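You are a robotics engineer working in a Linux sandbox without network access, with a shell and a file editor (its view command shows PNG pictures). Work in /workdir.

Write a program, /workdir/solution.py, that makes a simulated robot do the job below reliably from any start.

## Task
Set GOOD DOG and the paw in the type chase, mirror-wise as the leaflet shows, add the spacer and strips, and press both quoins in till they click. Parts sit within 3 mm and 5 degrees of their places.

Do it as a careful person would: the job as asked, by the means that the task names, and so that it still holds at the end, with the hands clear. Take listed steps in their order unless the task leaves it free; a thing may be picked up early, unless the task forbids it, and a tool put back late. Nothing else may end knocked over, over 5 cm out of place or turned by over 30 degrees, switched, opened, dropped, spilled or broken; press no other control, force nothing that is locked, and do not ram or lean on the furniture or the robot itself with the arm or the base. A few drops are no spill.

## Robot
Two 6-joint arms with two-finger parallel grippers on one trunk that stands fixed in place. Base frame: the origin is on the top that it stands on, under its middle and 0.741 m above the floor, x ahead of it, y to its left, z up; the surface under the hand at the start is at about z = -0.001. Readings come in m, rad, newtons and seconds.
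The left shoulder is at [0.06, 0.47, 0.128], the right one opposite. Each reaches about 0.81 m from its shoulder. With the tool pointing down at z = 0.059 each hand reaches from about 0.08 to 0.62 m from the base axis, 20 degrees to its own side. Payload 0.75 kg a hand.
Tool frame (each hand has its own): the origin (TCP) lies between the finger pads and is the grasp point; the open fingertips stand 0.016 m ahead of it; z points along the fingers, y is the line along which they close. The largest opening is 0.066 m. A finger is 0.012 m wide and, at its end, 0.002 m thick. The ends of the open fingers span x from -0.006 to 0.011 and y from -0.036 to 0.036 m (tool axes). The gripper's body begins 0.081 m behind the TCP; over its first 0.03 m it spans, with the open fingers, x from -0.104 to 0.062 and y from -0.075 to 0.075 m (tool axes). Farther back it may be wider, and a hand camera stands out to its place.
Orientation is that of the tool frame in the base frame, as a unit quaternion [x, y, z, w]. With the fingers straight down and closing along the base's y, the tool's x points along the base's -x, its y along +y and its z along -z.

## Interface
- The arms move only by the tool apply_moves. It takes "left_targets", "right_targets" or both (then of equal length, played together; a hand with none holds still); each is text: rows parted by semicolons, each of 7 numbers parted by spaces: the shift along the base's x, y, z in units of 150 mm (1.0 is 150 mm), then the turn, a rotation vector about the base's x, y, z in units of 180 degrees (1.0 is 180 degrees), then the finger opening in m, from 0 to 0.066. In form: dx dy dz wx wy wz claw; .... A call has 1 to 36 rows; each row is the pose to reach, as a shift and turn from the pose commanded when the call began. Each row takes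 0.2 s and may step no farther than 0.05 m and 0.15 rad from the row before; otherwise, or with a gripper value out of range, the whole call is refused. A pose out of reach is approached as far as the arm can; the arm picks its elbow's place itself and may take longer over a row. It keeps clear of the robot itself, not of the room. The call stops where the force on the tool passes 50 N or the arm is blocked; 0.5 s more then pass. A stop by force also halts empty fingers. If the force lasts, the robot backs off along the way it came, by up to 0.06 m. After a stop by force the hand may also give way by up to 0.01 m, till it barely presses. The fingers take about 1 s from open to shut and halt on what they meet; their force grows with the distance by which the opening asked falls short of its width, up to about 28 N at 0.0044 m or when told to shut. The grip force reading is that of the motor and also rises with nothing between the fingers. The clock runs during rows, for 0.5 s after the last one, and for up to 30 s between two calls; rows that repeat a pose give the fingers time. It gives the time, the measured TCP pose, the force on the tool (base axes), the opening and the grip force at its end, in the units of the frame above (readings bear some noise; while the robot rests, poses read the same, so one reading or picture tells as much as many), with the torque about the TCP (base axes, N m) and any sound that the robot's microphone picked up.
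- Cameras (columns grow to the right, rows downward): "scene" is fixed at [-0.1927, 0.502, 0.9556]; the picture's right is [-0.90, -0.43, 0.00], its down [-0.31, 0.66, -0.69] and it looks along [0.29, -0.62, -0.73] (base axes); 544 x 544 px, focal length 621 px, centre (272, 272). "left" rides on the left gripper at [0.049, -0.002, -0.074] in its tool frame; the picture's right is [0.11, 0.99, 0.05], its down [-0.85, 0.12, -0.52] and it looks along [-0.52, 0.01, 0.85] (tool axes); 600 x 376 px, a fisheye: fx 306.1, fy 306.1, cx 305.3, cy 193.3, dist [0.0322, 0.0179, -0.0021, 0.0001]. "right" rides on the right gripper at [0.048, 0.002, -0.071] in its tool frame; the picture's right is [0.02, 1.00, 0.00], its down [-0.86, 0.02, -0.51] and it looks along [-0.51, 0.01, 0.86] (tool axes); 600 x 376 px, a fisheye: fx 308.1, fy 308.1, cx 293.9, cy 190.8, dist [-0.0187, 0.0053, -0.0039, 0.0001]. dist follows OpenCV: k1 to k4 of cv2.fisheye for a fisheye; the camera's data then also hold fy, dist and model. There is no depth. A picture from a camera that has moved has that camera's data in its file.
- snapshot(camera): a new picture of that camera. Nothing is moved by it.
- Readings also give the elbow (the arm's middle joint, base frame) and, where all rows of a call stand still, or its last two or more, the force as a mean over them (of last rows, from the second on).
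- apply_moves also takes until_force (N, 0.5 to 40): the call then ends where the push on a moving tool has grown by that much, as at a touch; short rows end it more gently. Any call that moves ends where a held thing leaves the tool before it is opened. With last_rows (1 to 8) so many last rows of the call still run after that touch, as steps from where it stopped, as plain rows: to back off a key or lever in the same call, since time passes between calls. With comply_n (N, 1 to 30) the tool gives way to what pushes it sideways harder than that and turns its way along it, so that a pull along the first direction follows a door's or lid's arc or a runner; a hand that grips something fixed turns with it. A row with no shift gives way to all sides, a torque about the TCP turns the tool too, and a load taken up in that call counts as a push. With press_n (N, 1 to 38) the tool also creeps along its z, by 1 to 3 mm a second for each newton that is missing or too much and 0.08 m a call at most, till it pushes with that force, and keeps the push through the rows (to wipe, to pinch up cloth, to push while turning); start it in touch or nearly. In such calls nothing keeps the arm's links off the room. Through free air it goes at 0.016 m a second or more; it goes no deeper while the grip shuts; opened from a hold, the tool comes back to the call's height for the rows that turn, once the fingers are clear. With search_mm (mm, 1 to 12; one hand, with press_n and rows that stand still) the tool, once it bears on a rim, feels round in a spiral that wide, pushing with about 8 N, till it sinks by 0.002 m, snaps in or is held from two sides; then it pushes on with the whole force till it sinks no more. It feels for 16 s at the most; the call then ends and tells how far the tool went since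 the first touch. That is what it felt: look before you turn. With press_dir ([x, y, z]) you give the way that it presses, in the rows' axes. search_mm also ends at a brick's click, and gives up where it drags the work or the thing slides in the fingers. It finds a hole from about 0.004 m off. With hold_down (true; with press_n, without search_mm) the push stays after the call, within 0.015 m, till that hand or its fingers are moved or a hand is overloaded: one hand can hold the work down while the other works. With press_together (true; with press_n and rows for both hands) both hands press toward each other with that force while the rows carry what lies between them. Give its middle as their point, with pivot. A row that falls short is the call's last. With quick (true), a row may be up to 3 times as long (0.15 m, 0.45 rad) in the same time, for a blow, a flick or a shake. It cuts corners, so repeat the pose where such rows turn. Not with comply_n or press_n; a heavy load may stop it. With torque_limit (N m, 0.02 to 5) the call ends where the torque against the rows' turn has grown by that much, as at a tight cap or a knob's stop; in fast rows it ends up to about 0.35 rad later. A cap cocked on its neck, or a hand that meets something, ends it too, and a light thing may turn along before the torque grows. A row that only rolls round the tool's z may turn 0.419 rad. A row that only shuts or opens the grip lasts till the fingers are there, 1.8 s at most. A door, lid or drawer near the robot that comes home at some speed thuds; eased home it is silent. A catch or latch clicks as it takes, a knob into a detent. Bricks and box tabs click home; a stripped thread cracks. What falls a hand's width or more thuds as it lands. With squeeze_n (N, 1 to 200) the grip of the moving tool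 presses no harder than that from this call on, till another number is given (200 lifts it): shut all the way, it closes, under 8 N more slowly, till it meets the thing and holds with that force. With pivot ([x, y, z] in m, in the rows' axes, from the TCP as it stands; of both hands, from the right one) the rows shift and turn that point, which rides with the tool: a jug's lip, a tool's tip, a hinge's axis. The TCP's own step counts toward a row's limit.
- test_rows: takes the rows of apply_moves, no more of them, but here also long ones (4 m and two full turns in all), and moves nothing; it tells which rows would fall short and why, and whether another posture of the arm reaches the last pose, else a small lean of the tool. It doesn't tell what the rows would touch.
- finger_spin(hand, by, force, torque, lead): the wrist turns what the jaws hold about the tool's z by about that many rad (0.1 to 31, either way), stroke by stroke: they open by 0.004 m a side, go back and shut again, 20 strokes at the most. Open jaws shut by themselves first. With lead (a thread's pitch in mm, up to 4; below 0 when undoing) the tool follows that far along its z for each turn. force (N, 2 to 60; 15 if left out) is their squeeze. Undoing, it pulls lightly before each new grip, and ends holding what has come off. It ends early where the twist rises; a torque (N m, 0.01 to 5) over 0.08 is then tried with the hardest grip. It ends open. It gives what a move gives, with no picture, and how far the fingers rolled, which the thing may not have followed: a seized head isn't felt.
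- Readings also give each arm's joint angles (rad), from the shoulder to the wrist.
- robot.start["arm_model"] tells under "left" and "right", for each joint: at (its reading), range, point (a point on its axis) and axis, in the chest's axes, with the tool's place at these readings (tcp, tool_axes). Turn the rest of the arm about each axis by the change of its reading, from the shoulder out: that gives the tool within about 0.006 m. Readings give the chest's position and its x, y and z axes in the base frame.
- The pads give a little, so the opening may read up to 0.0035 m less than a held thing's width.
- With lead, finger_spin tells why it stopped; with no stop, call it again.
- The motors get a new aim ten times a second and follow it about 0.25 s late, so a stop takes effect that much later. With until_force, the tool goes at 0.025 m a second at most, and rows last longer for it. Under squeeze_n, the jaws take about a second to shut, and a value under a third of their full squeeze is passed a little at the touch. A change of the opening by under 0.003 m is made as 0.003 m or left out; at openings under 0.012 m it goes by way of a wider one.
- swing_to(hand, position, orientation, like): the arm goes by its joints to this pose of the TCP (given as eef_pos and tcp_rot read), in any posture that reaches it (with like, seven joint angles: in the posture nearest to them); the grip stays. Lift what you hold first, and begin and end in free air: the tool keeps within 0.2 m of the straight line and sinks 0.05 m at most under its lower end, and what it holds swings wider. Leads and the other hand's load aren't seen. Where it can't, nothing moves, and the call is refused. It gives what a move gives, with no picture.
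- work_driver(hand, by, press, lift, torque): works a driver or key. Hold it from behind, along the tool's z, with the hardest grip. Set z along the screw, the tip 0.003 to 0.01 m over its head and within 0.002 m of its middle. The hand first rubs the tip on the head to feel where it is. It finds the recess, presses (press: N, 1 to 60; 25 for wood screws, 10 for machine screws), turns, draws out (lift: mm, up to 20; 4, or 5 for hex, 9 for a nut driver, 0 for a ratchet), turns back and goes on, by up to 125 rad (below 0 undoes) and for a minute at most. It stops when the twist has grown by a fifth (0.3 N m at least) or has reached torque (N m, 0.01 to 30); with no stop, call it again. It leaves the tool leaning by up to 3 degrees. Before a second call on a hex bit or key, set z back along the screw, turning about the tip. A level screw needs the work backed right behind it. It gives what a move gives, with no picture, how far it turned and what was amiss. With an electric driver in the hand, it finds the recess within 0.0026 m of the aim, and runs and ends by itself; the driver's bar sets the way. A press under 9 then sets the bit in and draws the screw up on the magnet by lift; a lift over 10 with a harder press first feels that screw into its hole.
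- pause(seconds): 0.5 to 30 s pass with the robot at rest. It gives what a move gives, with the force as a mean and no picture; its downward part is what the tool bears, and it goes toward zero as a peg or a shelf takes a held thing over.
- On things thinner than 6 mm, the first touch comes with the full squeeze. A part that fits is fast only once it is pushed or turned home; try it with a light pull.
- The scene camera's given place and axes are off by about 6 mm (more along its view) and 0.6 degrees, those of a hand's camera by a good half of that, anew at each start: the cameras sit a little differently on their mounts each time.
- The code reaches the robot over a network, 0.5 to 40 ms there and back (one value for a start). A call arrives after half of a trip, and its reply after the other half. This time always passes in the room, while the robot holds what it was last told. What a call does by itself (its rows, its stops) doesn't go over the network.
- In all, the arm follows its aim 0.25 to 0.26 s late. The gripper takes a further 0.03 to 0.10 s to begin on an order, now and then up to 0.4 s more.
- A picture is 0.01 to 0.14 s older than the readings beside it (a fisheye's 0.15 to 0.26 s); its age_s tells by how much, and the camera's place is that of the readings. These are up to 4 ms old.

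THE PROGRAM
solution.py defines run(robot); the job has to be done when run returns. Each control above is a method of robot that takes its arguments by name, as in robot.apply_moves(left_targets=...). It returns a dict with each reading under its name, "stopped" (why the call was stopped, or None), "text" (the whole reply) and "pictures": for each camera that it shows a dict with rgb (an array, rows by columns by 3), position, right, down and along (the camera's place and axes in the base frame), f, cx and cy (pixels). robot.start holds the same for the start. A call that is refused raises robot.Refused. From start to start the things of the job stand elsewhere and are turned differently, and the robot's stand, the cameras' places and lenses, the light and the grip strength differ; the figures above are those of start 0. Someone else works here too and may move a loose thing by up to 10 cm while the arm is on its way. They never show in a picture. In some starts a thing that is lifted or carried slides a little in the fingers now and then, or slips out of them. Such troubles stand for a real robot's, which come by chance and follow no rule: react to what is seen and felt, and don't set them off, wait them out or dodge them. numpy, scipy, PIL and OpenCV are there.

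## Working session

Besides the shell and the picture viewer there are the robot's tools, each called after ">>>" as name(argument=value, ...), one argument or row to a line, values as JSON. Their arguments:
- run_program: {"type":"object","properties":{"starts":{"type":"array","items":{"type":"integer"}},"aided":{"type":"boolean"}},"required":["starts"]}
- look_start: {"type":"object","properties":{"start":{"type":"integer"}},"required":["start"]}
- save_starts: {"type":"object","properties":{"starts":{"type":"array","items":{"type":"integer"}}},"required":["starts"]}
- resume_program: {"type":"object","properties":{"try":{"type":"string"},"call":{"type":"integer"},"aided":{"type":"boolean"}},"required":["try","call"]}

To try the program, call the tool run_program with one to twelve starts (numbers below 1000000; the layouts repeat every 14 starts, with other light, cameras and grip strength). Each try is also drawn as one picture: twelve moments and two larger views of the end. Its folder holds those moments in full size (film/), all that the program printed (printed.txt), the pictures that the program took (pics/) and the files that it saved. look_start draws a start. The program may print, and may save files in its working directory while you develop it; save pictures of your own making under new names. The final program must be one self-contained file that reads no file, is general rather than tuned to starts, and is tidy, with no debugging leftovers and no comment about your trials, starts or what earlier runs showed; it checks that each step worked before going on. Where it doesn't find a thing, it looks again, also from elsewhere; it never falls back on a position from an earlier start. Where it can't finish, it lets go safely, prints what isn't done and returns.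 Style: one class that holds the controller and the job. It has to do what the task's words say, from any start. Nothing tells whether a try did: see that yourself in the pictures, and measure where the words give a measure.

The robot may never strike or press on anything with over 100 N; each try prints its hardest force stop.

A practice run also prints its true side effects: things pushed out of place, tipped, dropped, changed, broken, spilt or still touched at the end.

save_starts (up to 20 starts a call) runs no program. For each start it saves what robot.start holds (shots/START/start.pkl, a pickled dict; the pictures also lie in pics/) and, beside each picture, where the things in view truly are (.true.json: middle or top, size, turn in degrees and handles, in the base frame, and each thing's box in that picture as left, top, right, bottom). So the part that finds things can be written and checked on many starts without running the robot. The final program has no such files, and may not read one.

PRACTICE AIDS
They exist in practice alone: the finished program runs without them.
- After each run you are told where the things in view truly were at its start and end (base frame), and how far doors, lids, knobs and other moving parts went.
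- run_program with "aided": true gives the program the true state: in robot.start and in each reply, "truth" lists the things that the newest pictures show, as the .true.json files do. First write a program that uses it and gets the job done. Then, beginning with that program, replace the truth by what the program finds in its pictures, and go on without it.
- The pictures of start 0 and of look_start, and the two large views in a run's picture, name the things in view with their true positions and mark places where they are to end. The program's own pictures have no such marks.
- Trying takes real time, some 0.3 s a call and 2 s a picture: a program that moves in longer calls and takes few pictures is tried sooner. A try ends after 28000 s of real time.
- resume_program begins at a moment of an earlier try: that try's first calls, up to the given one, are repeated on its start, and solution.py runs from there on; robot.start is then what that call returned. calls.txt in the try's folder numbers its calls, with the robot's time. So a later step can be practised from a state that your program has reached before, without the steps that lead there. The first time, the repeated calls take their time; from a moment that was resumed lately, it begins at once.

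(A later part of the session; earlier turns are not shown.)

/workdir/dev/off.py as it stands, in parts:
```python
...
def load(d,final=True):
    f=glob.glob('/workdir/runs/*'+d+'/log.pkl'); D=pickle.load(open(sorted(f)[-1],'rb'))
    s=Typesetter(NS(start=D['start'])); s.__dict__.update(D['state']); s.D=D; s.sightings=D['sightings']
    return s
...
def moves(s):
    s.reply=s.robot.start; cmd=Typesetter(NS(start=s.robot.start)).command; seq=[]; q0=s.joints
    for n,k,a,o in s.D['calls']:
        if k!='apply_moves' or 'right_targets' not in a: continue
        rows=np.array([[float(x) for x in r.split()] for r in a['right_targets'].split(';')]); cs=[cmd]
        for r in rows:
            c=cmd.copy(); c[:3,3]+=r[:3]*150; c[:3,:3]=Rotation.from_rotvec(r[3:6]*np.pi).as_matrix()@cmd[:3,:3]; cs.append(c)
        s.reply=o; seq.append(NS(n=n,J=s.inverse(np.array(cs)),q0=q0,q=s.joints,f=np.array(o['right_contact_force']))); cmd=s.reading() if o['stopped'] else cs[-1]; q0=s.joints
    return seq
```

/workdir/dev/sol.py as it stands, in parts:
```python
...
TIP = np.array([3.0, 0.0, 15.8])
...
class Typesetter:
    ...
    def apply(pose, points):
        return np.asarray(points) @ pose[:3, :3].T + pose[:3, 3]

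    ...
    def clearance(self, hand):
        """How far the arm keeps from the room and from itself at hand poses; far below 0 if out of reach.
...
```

```bash
cd /workdir/runs && for s in 154 156; do echo == $s; grep -E "DROP|TRACE|ASIDE|TEXT|FAILED|None$" 023_start$s/trace.txt | grep -v STEP | cut -c1-190; done
```

```text
== 154
[39/15 63s] DROP D [206. -34.  48.]
[41/15 66s]  mv lay.travel [ -72.5 -254.6    1.5] w0.0 FAILED
[53/19 92s] TRACE D [ 242. -334.   55.] (array([ 246., -337.,   11.]), array([0.01, 0.01, 1.  ]), '0.72') 6s [([0.051, -0.312, 0.011], 0), ([0.251, -0.346, 0.011], 0)]
[158/35 297s] DROP G [-137.  -67.   46.]
[160/35 299s]  mv lay.travel [-95.1 173.3   2.1] w0.0 FAILED
[170/39 312s] TRACE G [218.   8.  56.] (array([228.,   2.,  11.]), array([-0.05, -0.01,  1.  ]), '0.76') 8s [([0.165, 0.053, 0.011], 0), ([0.242, -0.007, 0.011], 0)]
[213/47 402s] DROP spacer [-14.   6.  45.]
[216/47 408s]  mv lay.travel [ 3.7  2.4 19.2] w0.0 FAILED
[226/51 420s] TRACE spacer [ 290. -116.   71.] (array([ 288., -112.,   22.]), array([ 0.13, -0.03,  0.99]), '0.80') 6s [([0.299, -0.123, 0.021], 7)]
[272/58 514s] DROP paw [-50. -12.  46.]
[274/58 517s]  mv lay.travel [-0.6  0.1 -0.8] w0.0 FAILED
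[285/62 534s] TRACE paw [271. -80.  53.] (array([270., -80.,  17.]), array([-0.01,  0.03,  1.  ]), '0.80') 10s [([0.283, -0.09, 0.018], 0)]
[340/69 655s] DROP O [ -79. -189.   19.]
[342/69 658s]  mv pick [ 1.   1.  -3.4] w0.0 FAILED
[352/73 673s] TRACE O [ 96. -47.  29.] (array([102., -43.,  11.]), array([ 0.02, -0.01,  1.  ]), '0.78') 7s [([0.329, -0.114, 0.018], 0), ([0.328, -0.141, 0.018], 0), ([0.115, -0.049, 0.011]
[408/82 784s] DROP D [ 30. -12.  16.]
[410/82 786s]  mv lay [0.2 0.2 3.5] w25.7 FAILED
[443/89 845s] DROP short strip [45. -5. 37.]
[445/89 848s]  mv lay.settle [0.6 1.4 2.7] w0.0 FAILED
[457/93 867s] TRACE short strip [ 276. -175.   22.] (array([ 274., -176.,   14.]), array([-0.01, -0.  ,  1.  ]), '0.86') 6s [([0.283, -0.186, 0.014], 0)]
[482/96 926s] DROP long strip [ -6. -30.  25.]
[484/96 929s]  mv lay.settle [0.3 0.3 1.3] w0.0 FAILED
[495/100 944s] TRACE long strip [ 253. -123.   25.] (array([ 253., -124.,   15.]), array([ 0.01, -0.02,  1.  ]), '0.87') 6s [([0.264, -0.134, 0.014], 0)]
[534/106 1017s] TEXT ['heard: snap']
[545/108 1039s] DROP long quoin [ -9. -42.  47.]
[548/108 1044s]  mv lay.travel [-6.7  2.1 38. ] w0.0 FAILED
[558/112 1058s] TRACE long quoin [ 231. -116.   92.] (array([232., -97.,  27.]), array([-0.01,  1.  ,  0.01]), '0.60') 6s [([0.246, -0.106, 0.025], 90)]
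[561/113 1070s] meas confirm long quoin None
[628/145 1170s] TRACE long quoin [232. -97.] None 6s [([0.246, -0.106, 0.025], 90)]
[634/148 1182s] TRACE long quoin [220 -30] (array([233., -97.,  26.]), array([-0.  ,  1.  , -0.01]), '0.65') 6s [([0.246, -0.106, 0.025], 90)]
[634/148 1182s] plan long quoin [233. -97.  26.] cost 6.6 tilt 37 yaw -4 clear 15 spare 10 ASIDE 46
[636/149 1191s] plan long quoin [232. -97.  26.] cost 6.5 tilt 41 yaw -4 clear 13 spare 10 ASIDE 40
[641/149 1200s] DROP long quoin [-31. -75.  45.]
[644/149 1206s]  mv put_aside.travel [73.7  0.4 52.8] w0.0 FAILED
[653/152 1220s] TRACE long quoin [ 204. -100.   87.] (array([ 188., -103.,   12.]), array([ 0.01, -0.03, -1.  ]), '0.61') 6s [([0.217, -0.108, 0.085], 79)]
[653/152 1220s] plan long quoin [ 188. -103.   12.] cost 6.8 tilt 28 yaw -18 clear 16 spare 10 ASIDE 52
[655/153 1230s] plan long quoin [ 187. -103.   13.] cost 6.8 tilt 29 yaw -18 clear 14 spare 10 ASIDE 52
[672/156 1260s] TRACE long quoin [ 155. -100.   10.] (array([157., -99.,   6.]), array([ 0.01,  1.  , -0.02]), '0.67') 5s [([0.168, -0.106, 0.006], 90)]
[672/156 1260s] plan long quoin [157. -99.   6.] cost 7.0 tilt 25 yaw 1 clear 18 spare 10 ASIDE 58
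[674/157 1269s] plan long quoin [ 155. -100.    8.] cost 7.0 tilt 24 yaw 0 clear 47 spare 10 ASIDE 58
[688/157 1296s] TEXT ["right hand out of reach, approached as far as the arm can: row 3 (row 3: the arm would meet the robot's body; short by 0.004 m and 0.0 rad)"]
[688/157 1296s]  mv let_go [ 5.6 -0.6 -3.2] w65.8 FAILED
[694/160 1305s] TRACE long quoin [ 154. -100.   15.] (array([ 153., -100.,   11.]), array([-0.01, -0.01,  1.  ]), '0.70') 5s [([0.165, -0.107, 0.011], 0)]
[723/165 1358s] DROP long quoin [-13. -40.  46.]
[725/165 1361s]  mv lay.travel [-0.   1.5  0.8] w0.0 FAILED
[735/169 1374s] TRACE long quoin [ 241. -116.   55.] (array([ 242., -117.,   19.]), array([ 0.01, -0.02,  1.  ]), '0.85') 5s [([0.253, -0.127, 0.018], 0)]
[749/170 1400s] TEXT ['heard: snap']
== 156
[123/35 215s] DROP O [-145.   55.   41.]
[125/35 218s]  mv lay.travel [ 30.4 151.4   0.2] w0.0 FAILED
[135/39 230s] TRACE O [408. -41.  48.] (array([423., -15.,   5.]), array([-0., -1., -0.]), '0.75') 7s [([0.432, -0.021, 0.007], 90), ([0.39, -0.16, 0.012], 0), ([0.32, -0.035, 0.006], 0)]
[183/46 330s] DROP G [33. 35. 14.]
[185/46 333s]  mv lay [1.3 0.7 1.9] w24.5 FAILED
[283/61 534s] DROP G [-18.  -7.  22.]
[285/61 537s]  mv lay [-0.1 -0.5  9.1] w20.5 FAILED
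[290/63 543s] DROP G [-22.  -7.  38.]
[292/63 546s]  mv lay.settle [ 0.3 -0.7  0.1] w0.0 FAILED
[298/64 554s] meas bring G None
[304/67 564s] TRACE G [ 338. -160.   14.] (array([ 338., -173.,   11.]), array([0.  , 0.03, 1.  ]), '0.84') 8s [([0.346, -0.176, 0.012], 0), ([0.386, -0.215, 0.012], 0)]
[316/68 601s] plan O [423. -15.   5.] cost 8.4 tilt 6 yaw 33 clear 64 spare 14 ASIDE 88
[318/69 605s] plan O [423. -15.   4.] cost 8.4 tilt 5 yaw 33 clear 62 spare 14 ASIDE 88
[337/72 644s] TRACE O [131. -99.  64.] None 3s [([0.22, -0.098, 0.007], 90), ([0.39, -0.16, 0.012], 0), ([0.388, -0.188, 0.012], 0)]
[403/104 750s] TRACE O [ 344. -184.] (array([ 340., -160.,   29.]), array([ 0.49, -0.86, -0.12]), '0.58') 8s [([0.22, -0.098, 0.007], 90), ([0.39, -0.16, 0.012], 0), ([0.388, -0.188, 0.012],
[403/104 750s] plan O [ 340. -160.   29.] cost 6.8 tilt 47 yaw 157 clear 13 spare 14 ASIDE 52
[406/105 764s] plan O [ 339. -154.   23.] cost 8.0 tilt 31 yaw -6 clear 65 spare 14 ASIDE 82
[409/106 773s] meas confirm O None
[475/138 876s] TRACE O [ 339. -154.] None 9s [([0.22, -0.098, 0.007], 90), ([0.39, -0.16, 0.012], 0), ([0.388, -0.188, 0.012], 0)]
[481/141 892s] TRACE O [ 330 -210] None 9s [([0.22, -0.098, 0.007], 90), ([0.39, -0.16, 0.012], 0), ([0.388, -0.188, 0.012], 0)]
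[487/144 908s] TRACE O [ 440 -210] None 8s [([0.22, -0.098, 0.007], 90), ([0.39, -0.16, 0.012], 0), ([0.388, -0.188, 0.012], 0)]
[493/147 924s] TRACE O [330 -30] None 8s [([0.22, -0.098, 0.007], 90), ([0.39, -0.16, 0.012], 0), ([0.388, -0.188, 0.012], 0)]
[499/150 940s] TRACE O [ 220 -210] None 8s [([0.22, -0.098, 0.007], 90), ([0.39, -0.16, 0.012], 0), ([0.388, -0.188, 0.012], 0)]
[505/153 957s] TRACE O [440 -30] None 9s [([0.22, -0.098, 0.007], 90), ([0.39, -0.16, 0.012], 0), ([0.388, -0.188, 0.012], 0)]
[511/156 973s] TRACE O [220 -30] (array([213., -97.,   5.]), array([-0.02, -1.  ,  0.02]), '0.69') 7s [([0.22, -0.098, 0.007], 90), ([0.39, -0.16, 0.012], 0), ([0.388, -0.188, 0.012], 0)]
[676/183 1290s] TEXT ['heard: snap']
[700/188 1326s] DROP long quoin [-12. -42.  22.]
[702/188 1333s]  mv lay [  2.6 -10.4   9.7] w35.9 FAILED
[703/189 1333s] meas watch_grasp long quoin None
[714/193 1348s] TRACE long quoin [ 301. -168.   48.] (array([ 302., -170.,   13.]), array([-0.  ,  0.02,  1.  ]), '0.82') 5s [([0.31, -0.173, 0.013], 0)]
[725/194 1370s] TEXT ['heard: snap']
```

```bash
cd /workdir/runs && for s in 155 157; do echo == $s; grep -E "DROP|TRACE|ASIDE|TEXT|FAILED|None$" 023_start$s/trace.txt | grep -v STEP | cut -c1-170 | head -40; done
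```

```text
== 155
[53/22 88s] DROP D [-50.  32.  46.]
[56/22 94s]  mv lay.travel [  4.3 -11.4  22.3] w0.0 FAILED
[67/26 110s] TRACE D [ 356. -107.   73.] (array([ 291., -121.,   16.]), array([-1.  ,  0.02,  0.  ]), '0.75') 6s [([0.206, -0.358, 0.008], 0), ([0.294, -0.124, 0.014], 18
[67/26 110s] plan D [ 291. -121.   16.] cost 7.2 tilt 18 yaw 39 clear 82 spare 8 ASIDE 64
[171/44 317s] DROP G [31. 31. 26.]
[173/44 320s]  mv lay.settle [-1.4  0.1 -0.4] w0.0 FAILED
[184/48 337s] TRACE G [ 353. -172.   24.] (array([ 351., -175.,   14.]), array([-0.01,  0.01,  1.  ]), '0.85') 8s [([0.145, 0.076, 0.008], 0), ([0.353, -0.18, 0.014], 0)]
[418/78 834s] DROP O [ 2. -5. 47.]
[420/78 837s]  mv lay.travel [5.9 1.5 2.1] w0.0 FAILED
[430/82 849s] TRACE O [ 316. -145.   53.] (array([ 311., -145.,   16.]), array([-0.02,  0.  ,  1.  ]), '0.85') 9s [([0.356, -0.122, 0.014], 0), ([0.356, -0.148, 0.014], 0
[507/115 986s] TRACE D [ 320. -144.] (array([ 283., -143.,   16.]), array([-1.  ,  0.02, -0.01]), '0.82') 9s [([0.357, -0.098, 0.014], 0), ([0.287, -0.147, 0.014], 180)]
[507/115 986s] plan D [ 283. -143.   16.] cost 7.0 tilt 25 yaw 1 clear 57 spare 14 ASIDE 58
[509/116 998s] plan D [ 282. -143.   16.] cost 7.0 tilt 26 yaw 0 clear 55 spare 14 ASIDE 58
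[521/116 1021s] TEXT ["right hand out of reach, approached as far as the arm can: row 4 (row 4: the arm would meet the robot's body; short by 0.005 m and 0.0 rad)"]
[521/116 1021s]  mv let_go [ 3.6 -3.  -3.5] w65.5 FAILED
[527/119 1032s] TRACE D [ 204. -125.   11.] (array([ 205., -123.,    6.]), array([1.  , 0.01, 0.01]), '0.71') 7s [([0.357, -0.098, 0.014], 0), ([0.207, -0.127, 0.007], 90
[527/119 1032s] plan D [ 205. -123.    6.] cost 7.0 tilt 23 yaw -33 clear 51 spare 14 ASIDE 58
[529/120 1043s] plan D [ 203. -124.    7.] cost 7.0 tilt 27 yaw -33 clear 17 spare 14 ASIDE 58
[531/121 1045s] plan D [ 203. -124.    7.] cost 7.2 tilt 23 yaw -33 clear 51 spare 14 ASIDE 64
[544/121 1072s] DROP D [ -46. -165.   26.]
[546/121 1075s]  mv put_aside.settle [0.2 2.5 3. ] w0.0 FAILED
[549/121 1080s] TEXT ["right hand out of reach, approached as far as the arm can: row 4 (row 4: the arm would meet the robot's body; short by 0.005 m and 0.0 rad)"]
[549/121 1080s]  mv let_go [ 5.9  3.7 -0.8] w66.1 FAILED
[550/121 1081s] TEXT ["right hand out of reach, approached as far as the arm can: row 1 (row 1: the arm would meet the robot's body; short by 0.011 m and 0.035 rad)"]
[550/121 1081s]  mv let_go [17.7  0.7 -9.3] w66.1 FAILED
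[556/124 1091s] TRACE D [154. -97.  22.] (array([116., -98.,   6.]), array([1.  , 0.01, 0.04]), '0.79') 8s [([0.357, -0.098, 0.014], 0), ([0.118, -0.099, 0.007], 90)]
[556/124 1091s] plan D [116. -98.   6.] cost 7.2 tilt 16 yaw -48 clear 28 spare 14 ASIDE 64
[558/125 1103s] plan D [115. -99.   6.] cost 7.2 tilt 18 yaw -46 clear 24 spare 14 ASIDE 64
[565/125 1116s] DROP D [  -4. -145.   51.]
[567/125 1119s]  mv put_aside.travel [ 20.7 -40.4 -14. ] w0.0 FAILED
[576/128 1135s] TRACE D [ 174. -140.   55.] (array([ 194., -105.,    7.]), array([1.  , 0.03, 0.  ]), '0.73') 8s [([0.357, -0.098, 0.014], 0), ([0.195, -0.107, 0.008], 18
[576/128 1135s] plan D [ 194. -105.    7.] cost 6.8 tilt 30 yaw 48 clear 30 spare 14 ASIDE 52
[578/129 1145s] plan D [ 193. -105.    7.] cost 6.6 tilt 37 yaw 49 clear 13 spare 14 ASIDE 46
[602/132 1192s] TRACE D [ 207. -125.   14.] (array([ 207., -120.,    8.]), array([-1.  ,  0.04,  0.  ]), '0.61') 7s [([0.357, -0.098, 0.014], 0), ([0.209, -0.124, 0.007],
[602/132 1192s] plan D [ 207. -120.    8.] cost 7.0 tilt 24 yaw 92 clear 63 spare 14 ASIDE 58
[606/134 1205s] plan D [ 206. -118.    7.] cost 6.6 tilt 36 yaw 92 clear 16 spare 14 ASIDE 46
[608/135 1208s] plan D [ 206. -119.    7.] cost 6.6 tilt 34 yaw 91 clear 18 spare 14 ASIDE 46
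[612/135 1215s] plan D [ 206. -119.    7.] cost 7.0 tilt 22 yaw 91 clear 15 spare 14 ASIDE 58
[614/136 1216s] plan D [ 207. -118.    6.] cost 7.0 tilt 21 yaw 91 clear 19 spare 14 ASIDE 58
[627/137 1239s] plan D [ 206. -118.    8.] cost 7.8 tilt 6 yaw 91 clear 22 spare 14 ASIDE 76
== 157
[114/33 208s] DROP O [ 5. 34. 39.]
[116/33 212s]  mv lay.settle [-0.3 -0.5  0.1] w0.0 FAILED
[128/37 230s] TRACE O [ 409. -159.   21.] (array([ 404., -164.,   13.]), array([-0.  , -0.02,  1.  ]), '0.86') 7s [([0.402, -0.167, 0.016], 0), ([0.366, -0.314, 0.01], 0)
[175/44 322s] DROP G [32. 34. 29.]
[177/44 325s]  mv lay.settle [-0.6 -0.4  1.9] w0.0 FAILED
[189/48 344s] TRACE G [ 410. -186.   23.] (array([ 412., -186.,   13.]), array([-0.01,  0.02,  1.  ]), '0.81') 8s [([0.215, -0.018, 0.01], 0), ([0.409, -0.188, 0.016], 0)
[210/50 399s] DROP spacer [-16.   4.  44.]
[213/50 406s]  mv lay.travel [-6.6  1.5 34.5] w0.0 FAILED
[223/54 418s] TRACE spacer [ 369. -141.   81.] (array([ 358., -154.,    8.]), array([ 0.  ,  1.  , -0.01]), '0.94') 6s [([0.356, -0.157, 0.01], 90)]
[223/54 418s] plan spacer [ 358. -154.    8.] cost 10.2 tilt 6 yaw 93 clear 89 spare 14 ASIDE 62
[225/55 427s] plan spacer [ 357. -153.    6.] cost 10.2 tilt 1 yaw 94 clear 98 spare 14 ASIDE 62
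[242/58 458s] TRACE spacer [130. -99.  29.] (array([119., -88.,   3.]), array([ 0.01, -1.  , -0.02]), '0.92') 5s [([0.118, -0.092, 0.004], 90)]
[242/58 458s] plan spacer [119. -88.   3.] cost 10.2 tilt 6 yaw 58 clear 39 spare 14 ASIDE 62
[244/59 465s] plan spacer [118. -89.   1.] cost 10.2 tilt 6 yaw 58 clear 40 spare 14 ASIDE 62
[249/59 477s] DROP spacer [ -67. -241.   49.]
[251/59 480s]  mv put_aside.travel [-0.2 -0.   1.3] w0.0 FAILED
[260/62 493s] TRACE spacer [ 130. -100.   50.] (array([ 125., -101.,    2.]), array([-0.  ,  1.  , -0.02]), '0.95') 5s [([0.124, -0.104, 0.004], 90)]
[260/62 493s] plan spacer [ 125. -101.    2.] cost 10.2 tilt 1 yaw 62 clear 51 spare 14 ASIDE 62
[262/63 499s] plan spacer [ 125. -101.    2.] cost 10.2 tilt 1 yaw 62 clear 51 spare 14 ASIDE 62
[278/66 529s] TRACE spacer [ 130. -100.   28.] (array([126., -97.,   2.]), array([-0.01,  1.  , -0.01]), '0.94') 5s [([0.126, -0.1, 0.004], 90)]
[278/66 529s] plan spacer [126. -97.   2.] cost 10.2 tilt 1 yaw 54 clear 51 spare 14 ASIDE 62
[280/67 535s] plan spacer [127. -98.   1.] cost 10.2 tilt 0 yaw 54 clear 52 spare 14 ASIDE 62
[286/67 547s] DROP spacer [ -67. -241.   55.]
[288/67 550s]  mv put_aside.travel [-0.2 -0.6  5.3] w0.0 FAILED
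[297/70 562s] TRACE spacer [ 128. -100.   56.] (array([ 168., -129.,    1.]), array([-0.  ,  1.  , -0.02]), '0.94') 5s [([0.167, -0.132, 0.004], 90)]
[297/70 562s] plan spacer [ 168. -129.    1.] cost 10.2 tilt 1 yaw 52 clear 93 spare 14 ASIDE 62
[299/71 569s] plan spacer [ 168. -130.    1.] cost 10.2 tilt 1 yaw 52 clear 93 spare 14 ASIDE 62
[315/74 598s] TRACE spacer [ 130. -100.   29.] (array([126., -97.,   1.]), array([ 0.01, -1.  ,  0.  ]), '0.93') 5s [([0.125, -0.101, 0.004], 90)]
[315/74 598s] plan spacer [126. -97.   1.] cost 10.2 tilt 1 yaw 54 clear 52 spare 14 ASIDE 62
[317/75 605s] plan spacer [126. -98.   2.] cost 10.2 tilt 0 yaw 53 clear 52 spare 14 ASIDE 62
[333/78 635s] TRACE spacer [ 130. -100.   29.] (array([127., -97.,   2.]), array([ 0.01, -1.  , -0.02]), '0.85') 5s [([0.127, -0.1, 0.004], 90)]
[333/78 635s] plan spacer [127. -97.   2.] cost 10.2 tilt 7 yaw 57 clear 51 spare 14 ASIDE 62
[335/79 641s] plan spacer [127. -98.   2.] cost 10.2 tilt 6 yaw 57 clear 52 spare 14 ASIDE 62
[352/82 673s] TRACE spacer [ 130. -100.   29.] (array([126., -97.,   2.]), array([-0.01,  1.  , -0.01]), '0.95') 5s [([0.126, -0.101, 0.004], 90)]
[352/82 673s] plan spacer [126. -97.   2.] cost 10.2 tilt 1 yaw 49 clear 51 spare 14 ASIDE 62
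[354/83 679s] plan spacer [127. -98.   1.] cost 10.2 tilt 1 yaw 49 clear 52 spare 14 ASIDE 62
[370/86 709s] TRACE spacer [ 130. -100.   28.] (array([123., -97.,   3.]), array([-0.  ,  1.  , -0.03]), '0.95') 5s [([0.122, -0.1, 0.004], 90)]
[370/86 709s] plan spacer [123. -97.   3.] cost 10.2 tilt 2 yaw 62 clear 47 spare 14 ASIDE 62
[372/87 716s] plan spacer [123. -97.   1.] cost 10.2 tilt 1 yaw 62 clear 47 spare 14 ASIDE 62
[376/87 722s] DROP spacer [ -69. -248.    0.]
```

```bash
cd /workdir/dev && cat > t.py <<'E'
from off import *
for nm in ('023_start154','023_start155','023_start156','023_start157'):
    s=load(nm)
    for n,k,a,o in s.D['calls']:
        if k=='apply_moves' and 'out of reach' in o['text']:
            s.reply=o; h=s.hand; W=s.apply(h,-(s.links[2]+TIP[2])*Z)
            print(nm,n,'tip',h[:3,3].round(),'z',h[:3,2],'x',h[:3,0],'wrist',W.round(),'elbow',np.round(o['right_elbow'],2),s.joints,'%.0f'%s.clearance(h),o['text'][o['text'].index('(row'):][:50])
print(s.links,s.limits)
E
python3 t.py; grep -E "DROP|TRACE|ASIDE|TEXT|FAILED|None$" ../runs/023_start155/trace.txt | grep -v STEP | cut -c1-200 | tail -n +41 | sed 's/array//g;s/(\[0.357, -0.098, 0.014\], 0),//'; sed -n '/^\[47[0-9]\//,/^\[507/p' ../runs/023_start155/trace.txt | grep -v "meas inspect" | cut -c1-120 | tail -22
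```

```text
023_start154 688 tip [ 128. -102.   33.] z [ 0.85 -0.01 -0.53] x [-0.52  0.01 -0.85] wrist [-55. -99. 147.] elbow [ 0.01 -0.29  0.37] [ 1.86  0.46  1.94 -1.07  1.35  2.44] -8 (row 3: the arm would meet the robot's body; short
023_start155 521 tip [ 179. -112.   28.] z [ 0.72 -0.43 -0.54] x [-0.47  0.27 -0.84] wrist [ 24. -20. 145.] elbow [ 0.04 -0.25  0.34] [ 1.65  0.61  1.66 -0.8   1.6   2.44] -9 (row 4: the arm would meet the robot's body; short
023_start155 549 tip [141. -94.  30.] z [ 0.88  0.04 -0.46] x [-0.46 -0.04 -0.89] wrist [ -50. -102.  130.] elbow [ 0.   -0.28  0.36] [ 1.86  0.49  1.96 -1.12  1.35  2.41] -5 (row 4: the arm would meet the robot's body; short
023_start155 550 tip [141. -94.  30.] z [ 0.88  0.04 -0.46] x [-0.46 -0.04 -0.89] wrist [ -50. -102.  130.] elbow [ 0.   -0.28  0.36] [ 1.86  0.49  1.96 -1.12  1.35  2.41] -5 (row 1: the arm would meet the robot's body; short
[305.91 300.06 199.71] [[-3.05 -1.82  0.03 -3.05 -1.83 -3.05]
 [ 3.05  1.22  3.11  3.05  2.2   3.05]]
[629/138 1242s] plan D [ 206. -117.    6.] cost 7.8 tilt 10 yaw 90 clear 14 spare 14 ASIDE 76
[636/138 1255s] plan D [ 206. -117.    6.] cost 6.8 tilt 34 yaw -90 clear 12 spare 14 ASIDE 52
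[639/139 1263s] plan D [ 205. -117.    5.] cost 6.8 tilt 32 yaw -90 clear 14 spare 14 ASIDE 52
[650/139 1283s] plan D [ 205. -117.    5.] cost 7.2 tilt 20 yaw -90 clear 15 spare 14 ASIDE 64
[652/140 1285s] plan D [ 206. -119.    4.] cost 7.5 tilt 16 yaw -90 clear 23 spare 14 ASIDE 70
[675/143 1333s] TRACE D [ 208. -132.   30.] (([ 192., -145.,    7.]), ([-0.03,  0.02,  1.  ]), '0.79') 7s [ ([0.194, -0.147, 0.008], 0)]
[702/146 1387s] DROP D [ 28. -11.  25.]
[704/146 1390s]  mv lay.settle [-1.4 -0.9 -0.6] w0.0 FAILED
[716/150 1409s] TRACE D [ 311. -169.   25.] (([ 310., -168.,   15.]), ([-0.02,  0.02,  1.  ]), '0.77') 7s [ ([0.312, -0.173, 0.014], 0)]
[799/160 1586s] DROP D [ 27. -11.  38.]
[801/160 1589s]  mv lay.settle [ 0.1 -1.  -0.5] w0.0 FAILED
[814/164 1609s] TRACE D [ 310. -169.   24.] (([ 310., -170.,   14.]), ([ 0., -0.,  1.]), '0.79') 10s [ ([0.312, -0.175, 0.014], 0)]
[471/97 932s]  mv look_at.travel [-0.   0.7  0.3] w66.1 
[473/98 936s]  mv look_at.travel [ 0.9 -0.6 -0.2] w66.1 
[475/99 938s]  mv look_at.travel [ 0.8 -0.2 -0.4] w66.1 
[477/100 941s]  mv look_at.travel [-0.9  0.1 -0.1] w66.1 
[479/101 943s]  mv look_at.travel [-0.  -0.9  0.1] w66.1 
[481/102 947s]  mv look_at.travel [0.6 1.  0.7] w66.1 
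[483/103 949s]  mv look_at.travel [-0.6 -0.3 -0.4] w66.1 
[485/104 952s]  mv look_at.travel [-1.3  0.6 -4.2] w66.1 
[487/105 955s]  mv look_at.travel [0.5 1.6 0.3] w66.1 
[489/106 958s]  mv look_at.travel [-0.4 -0.5  0.8] w66.1 
[491/107 960s]  mv look_at.travel [0.9 1.4 0.3] w66.1 
[493/108 963s]  mv look_at.travel [0.6 0.  1. ] w66.1 
[495/109 967s]  mv look_at.travel [-1.4 -0.2 -0.2] w66.1 
[498/110 974s]  mv look_at.travel [-1.2 -0.3 -0.1] w66.1 
[500/111 977s]  mv look_at.travel [ 0.1  0.2 -1.4] w66.1 
[502/112 981s]  mv look_at.travel [-1.5 -0.9 -1.2] w66.1 
[504/113 984s]  mv look_at.travel [-0.3  0.4 -0.7] w66.1 
[506/114 986s]  mv look_at.travel [0.7 0.1 0.4] w66.1 
[507/115 986s] TRACE D [ 320. -144.] (array([ 283., -143.,   16.]), array([-1.  ,  0.02, -0.01]), '0.82') 9s [([0.357, -
```

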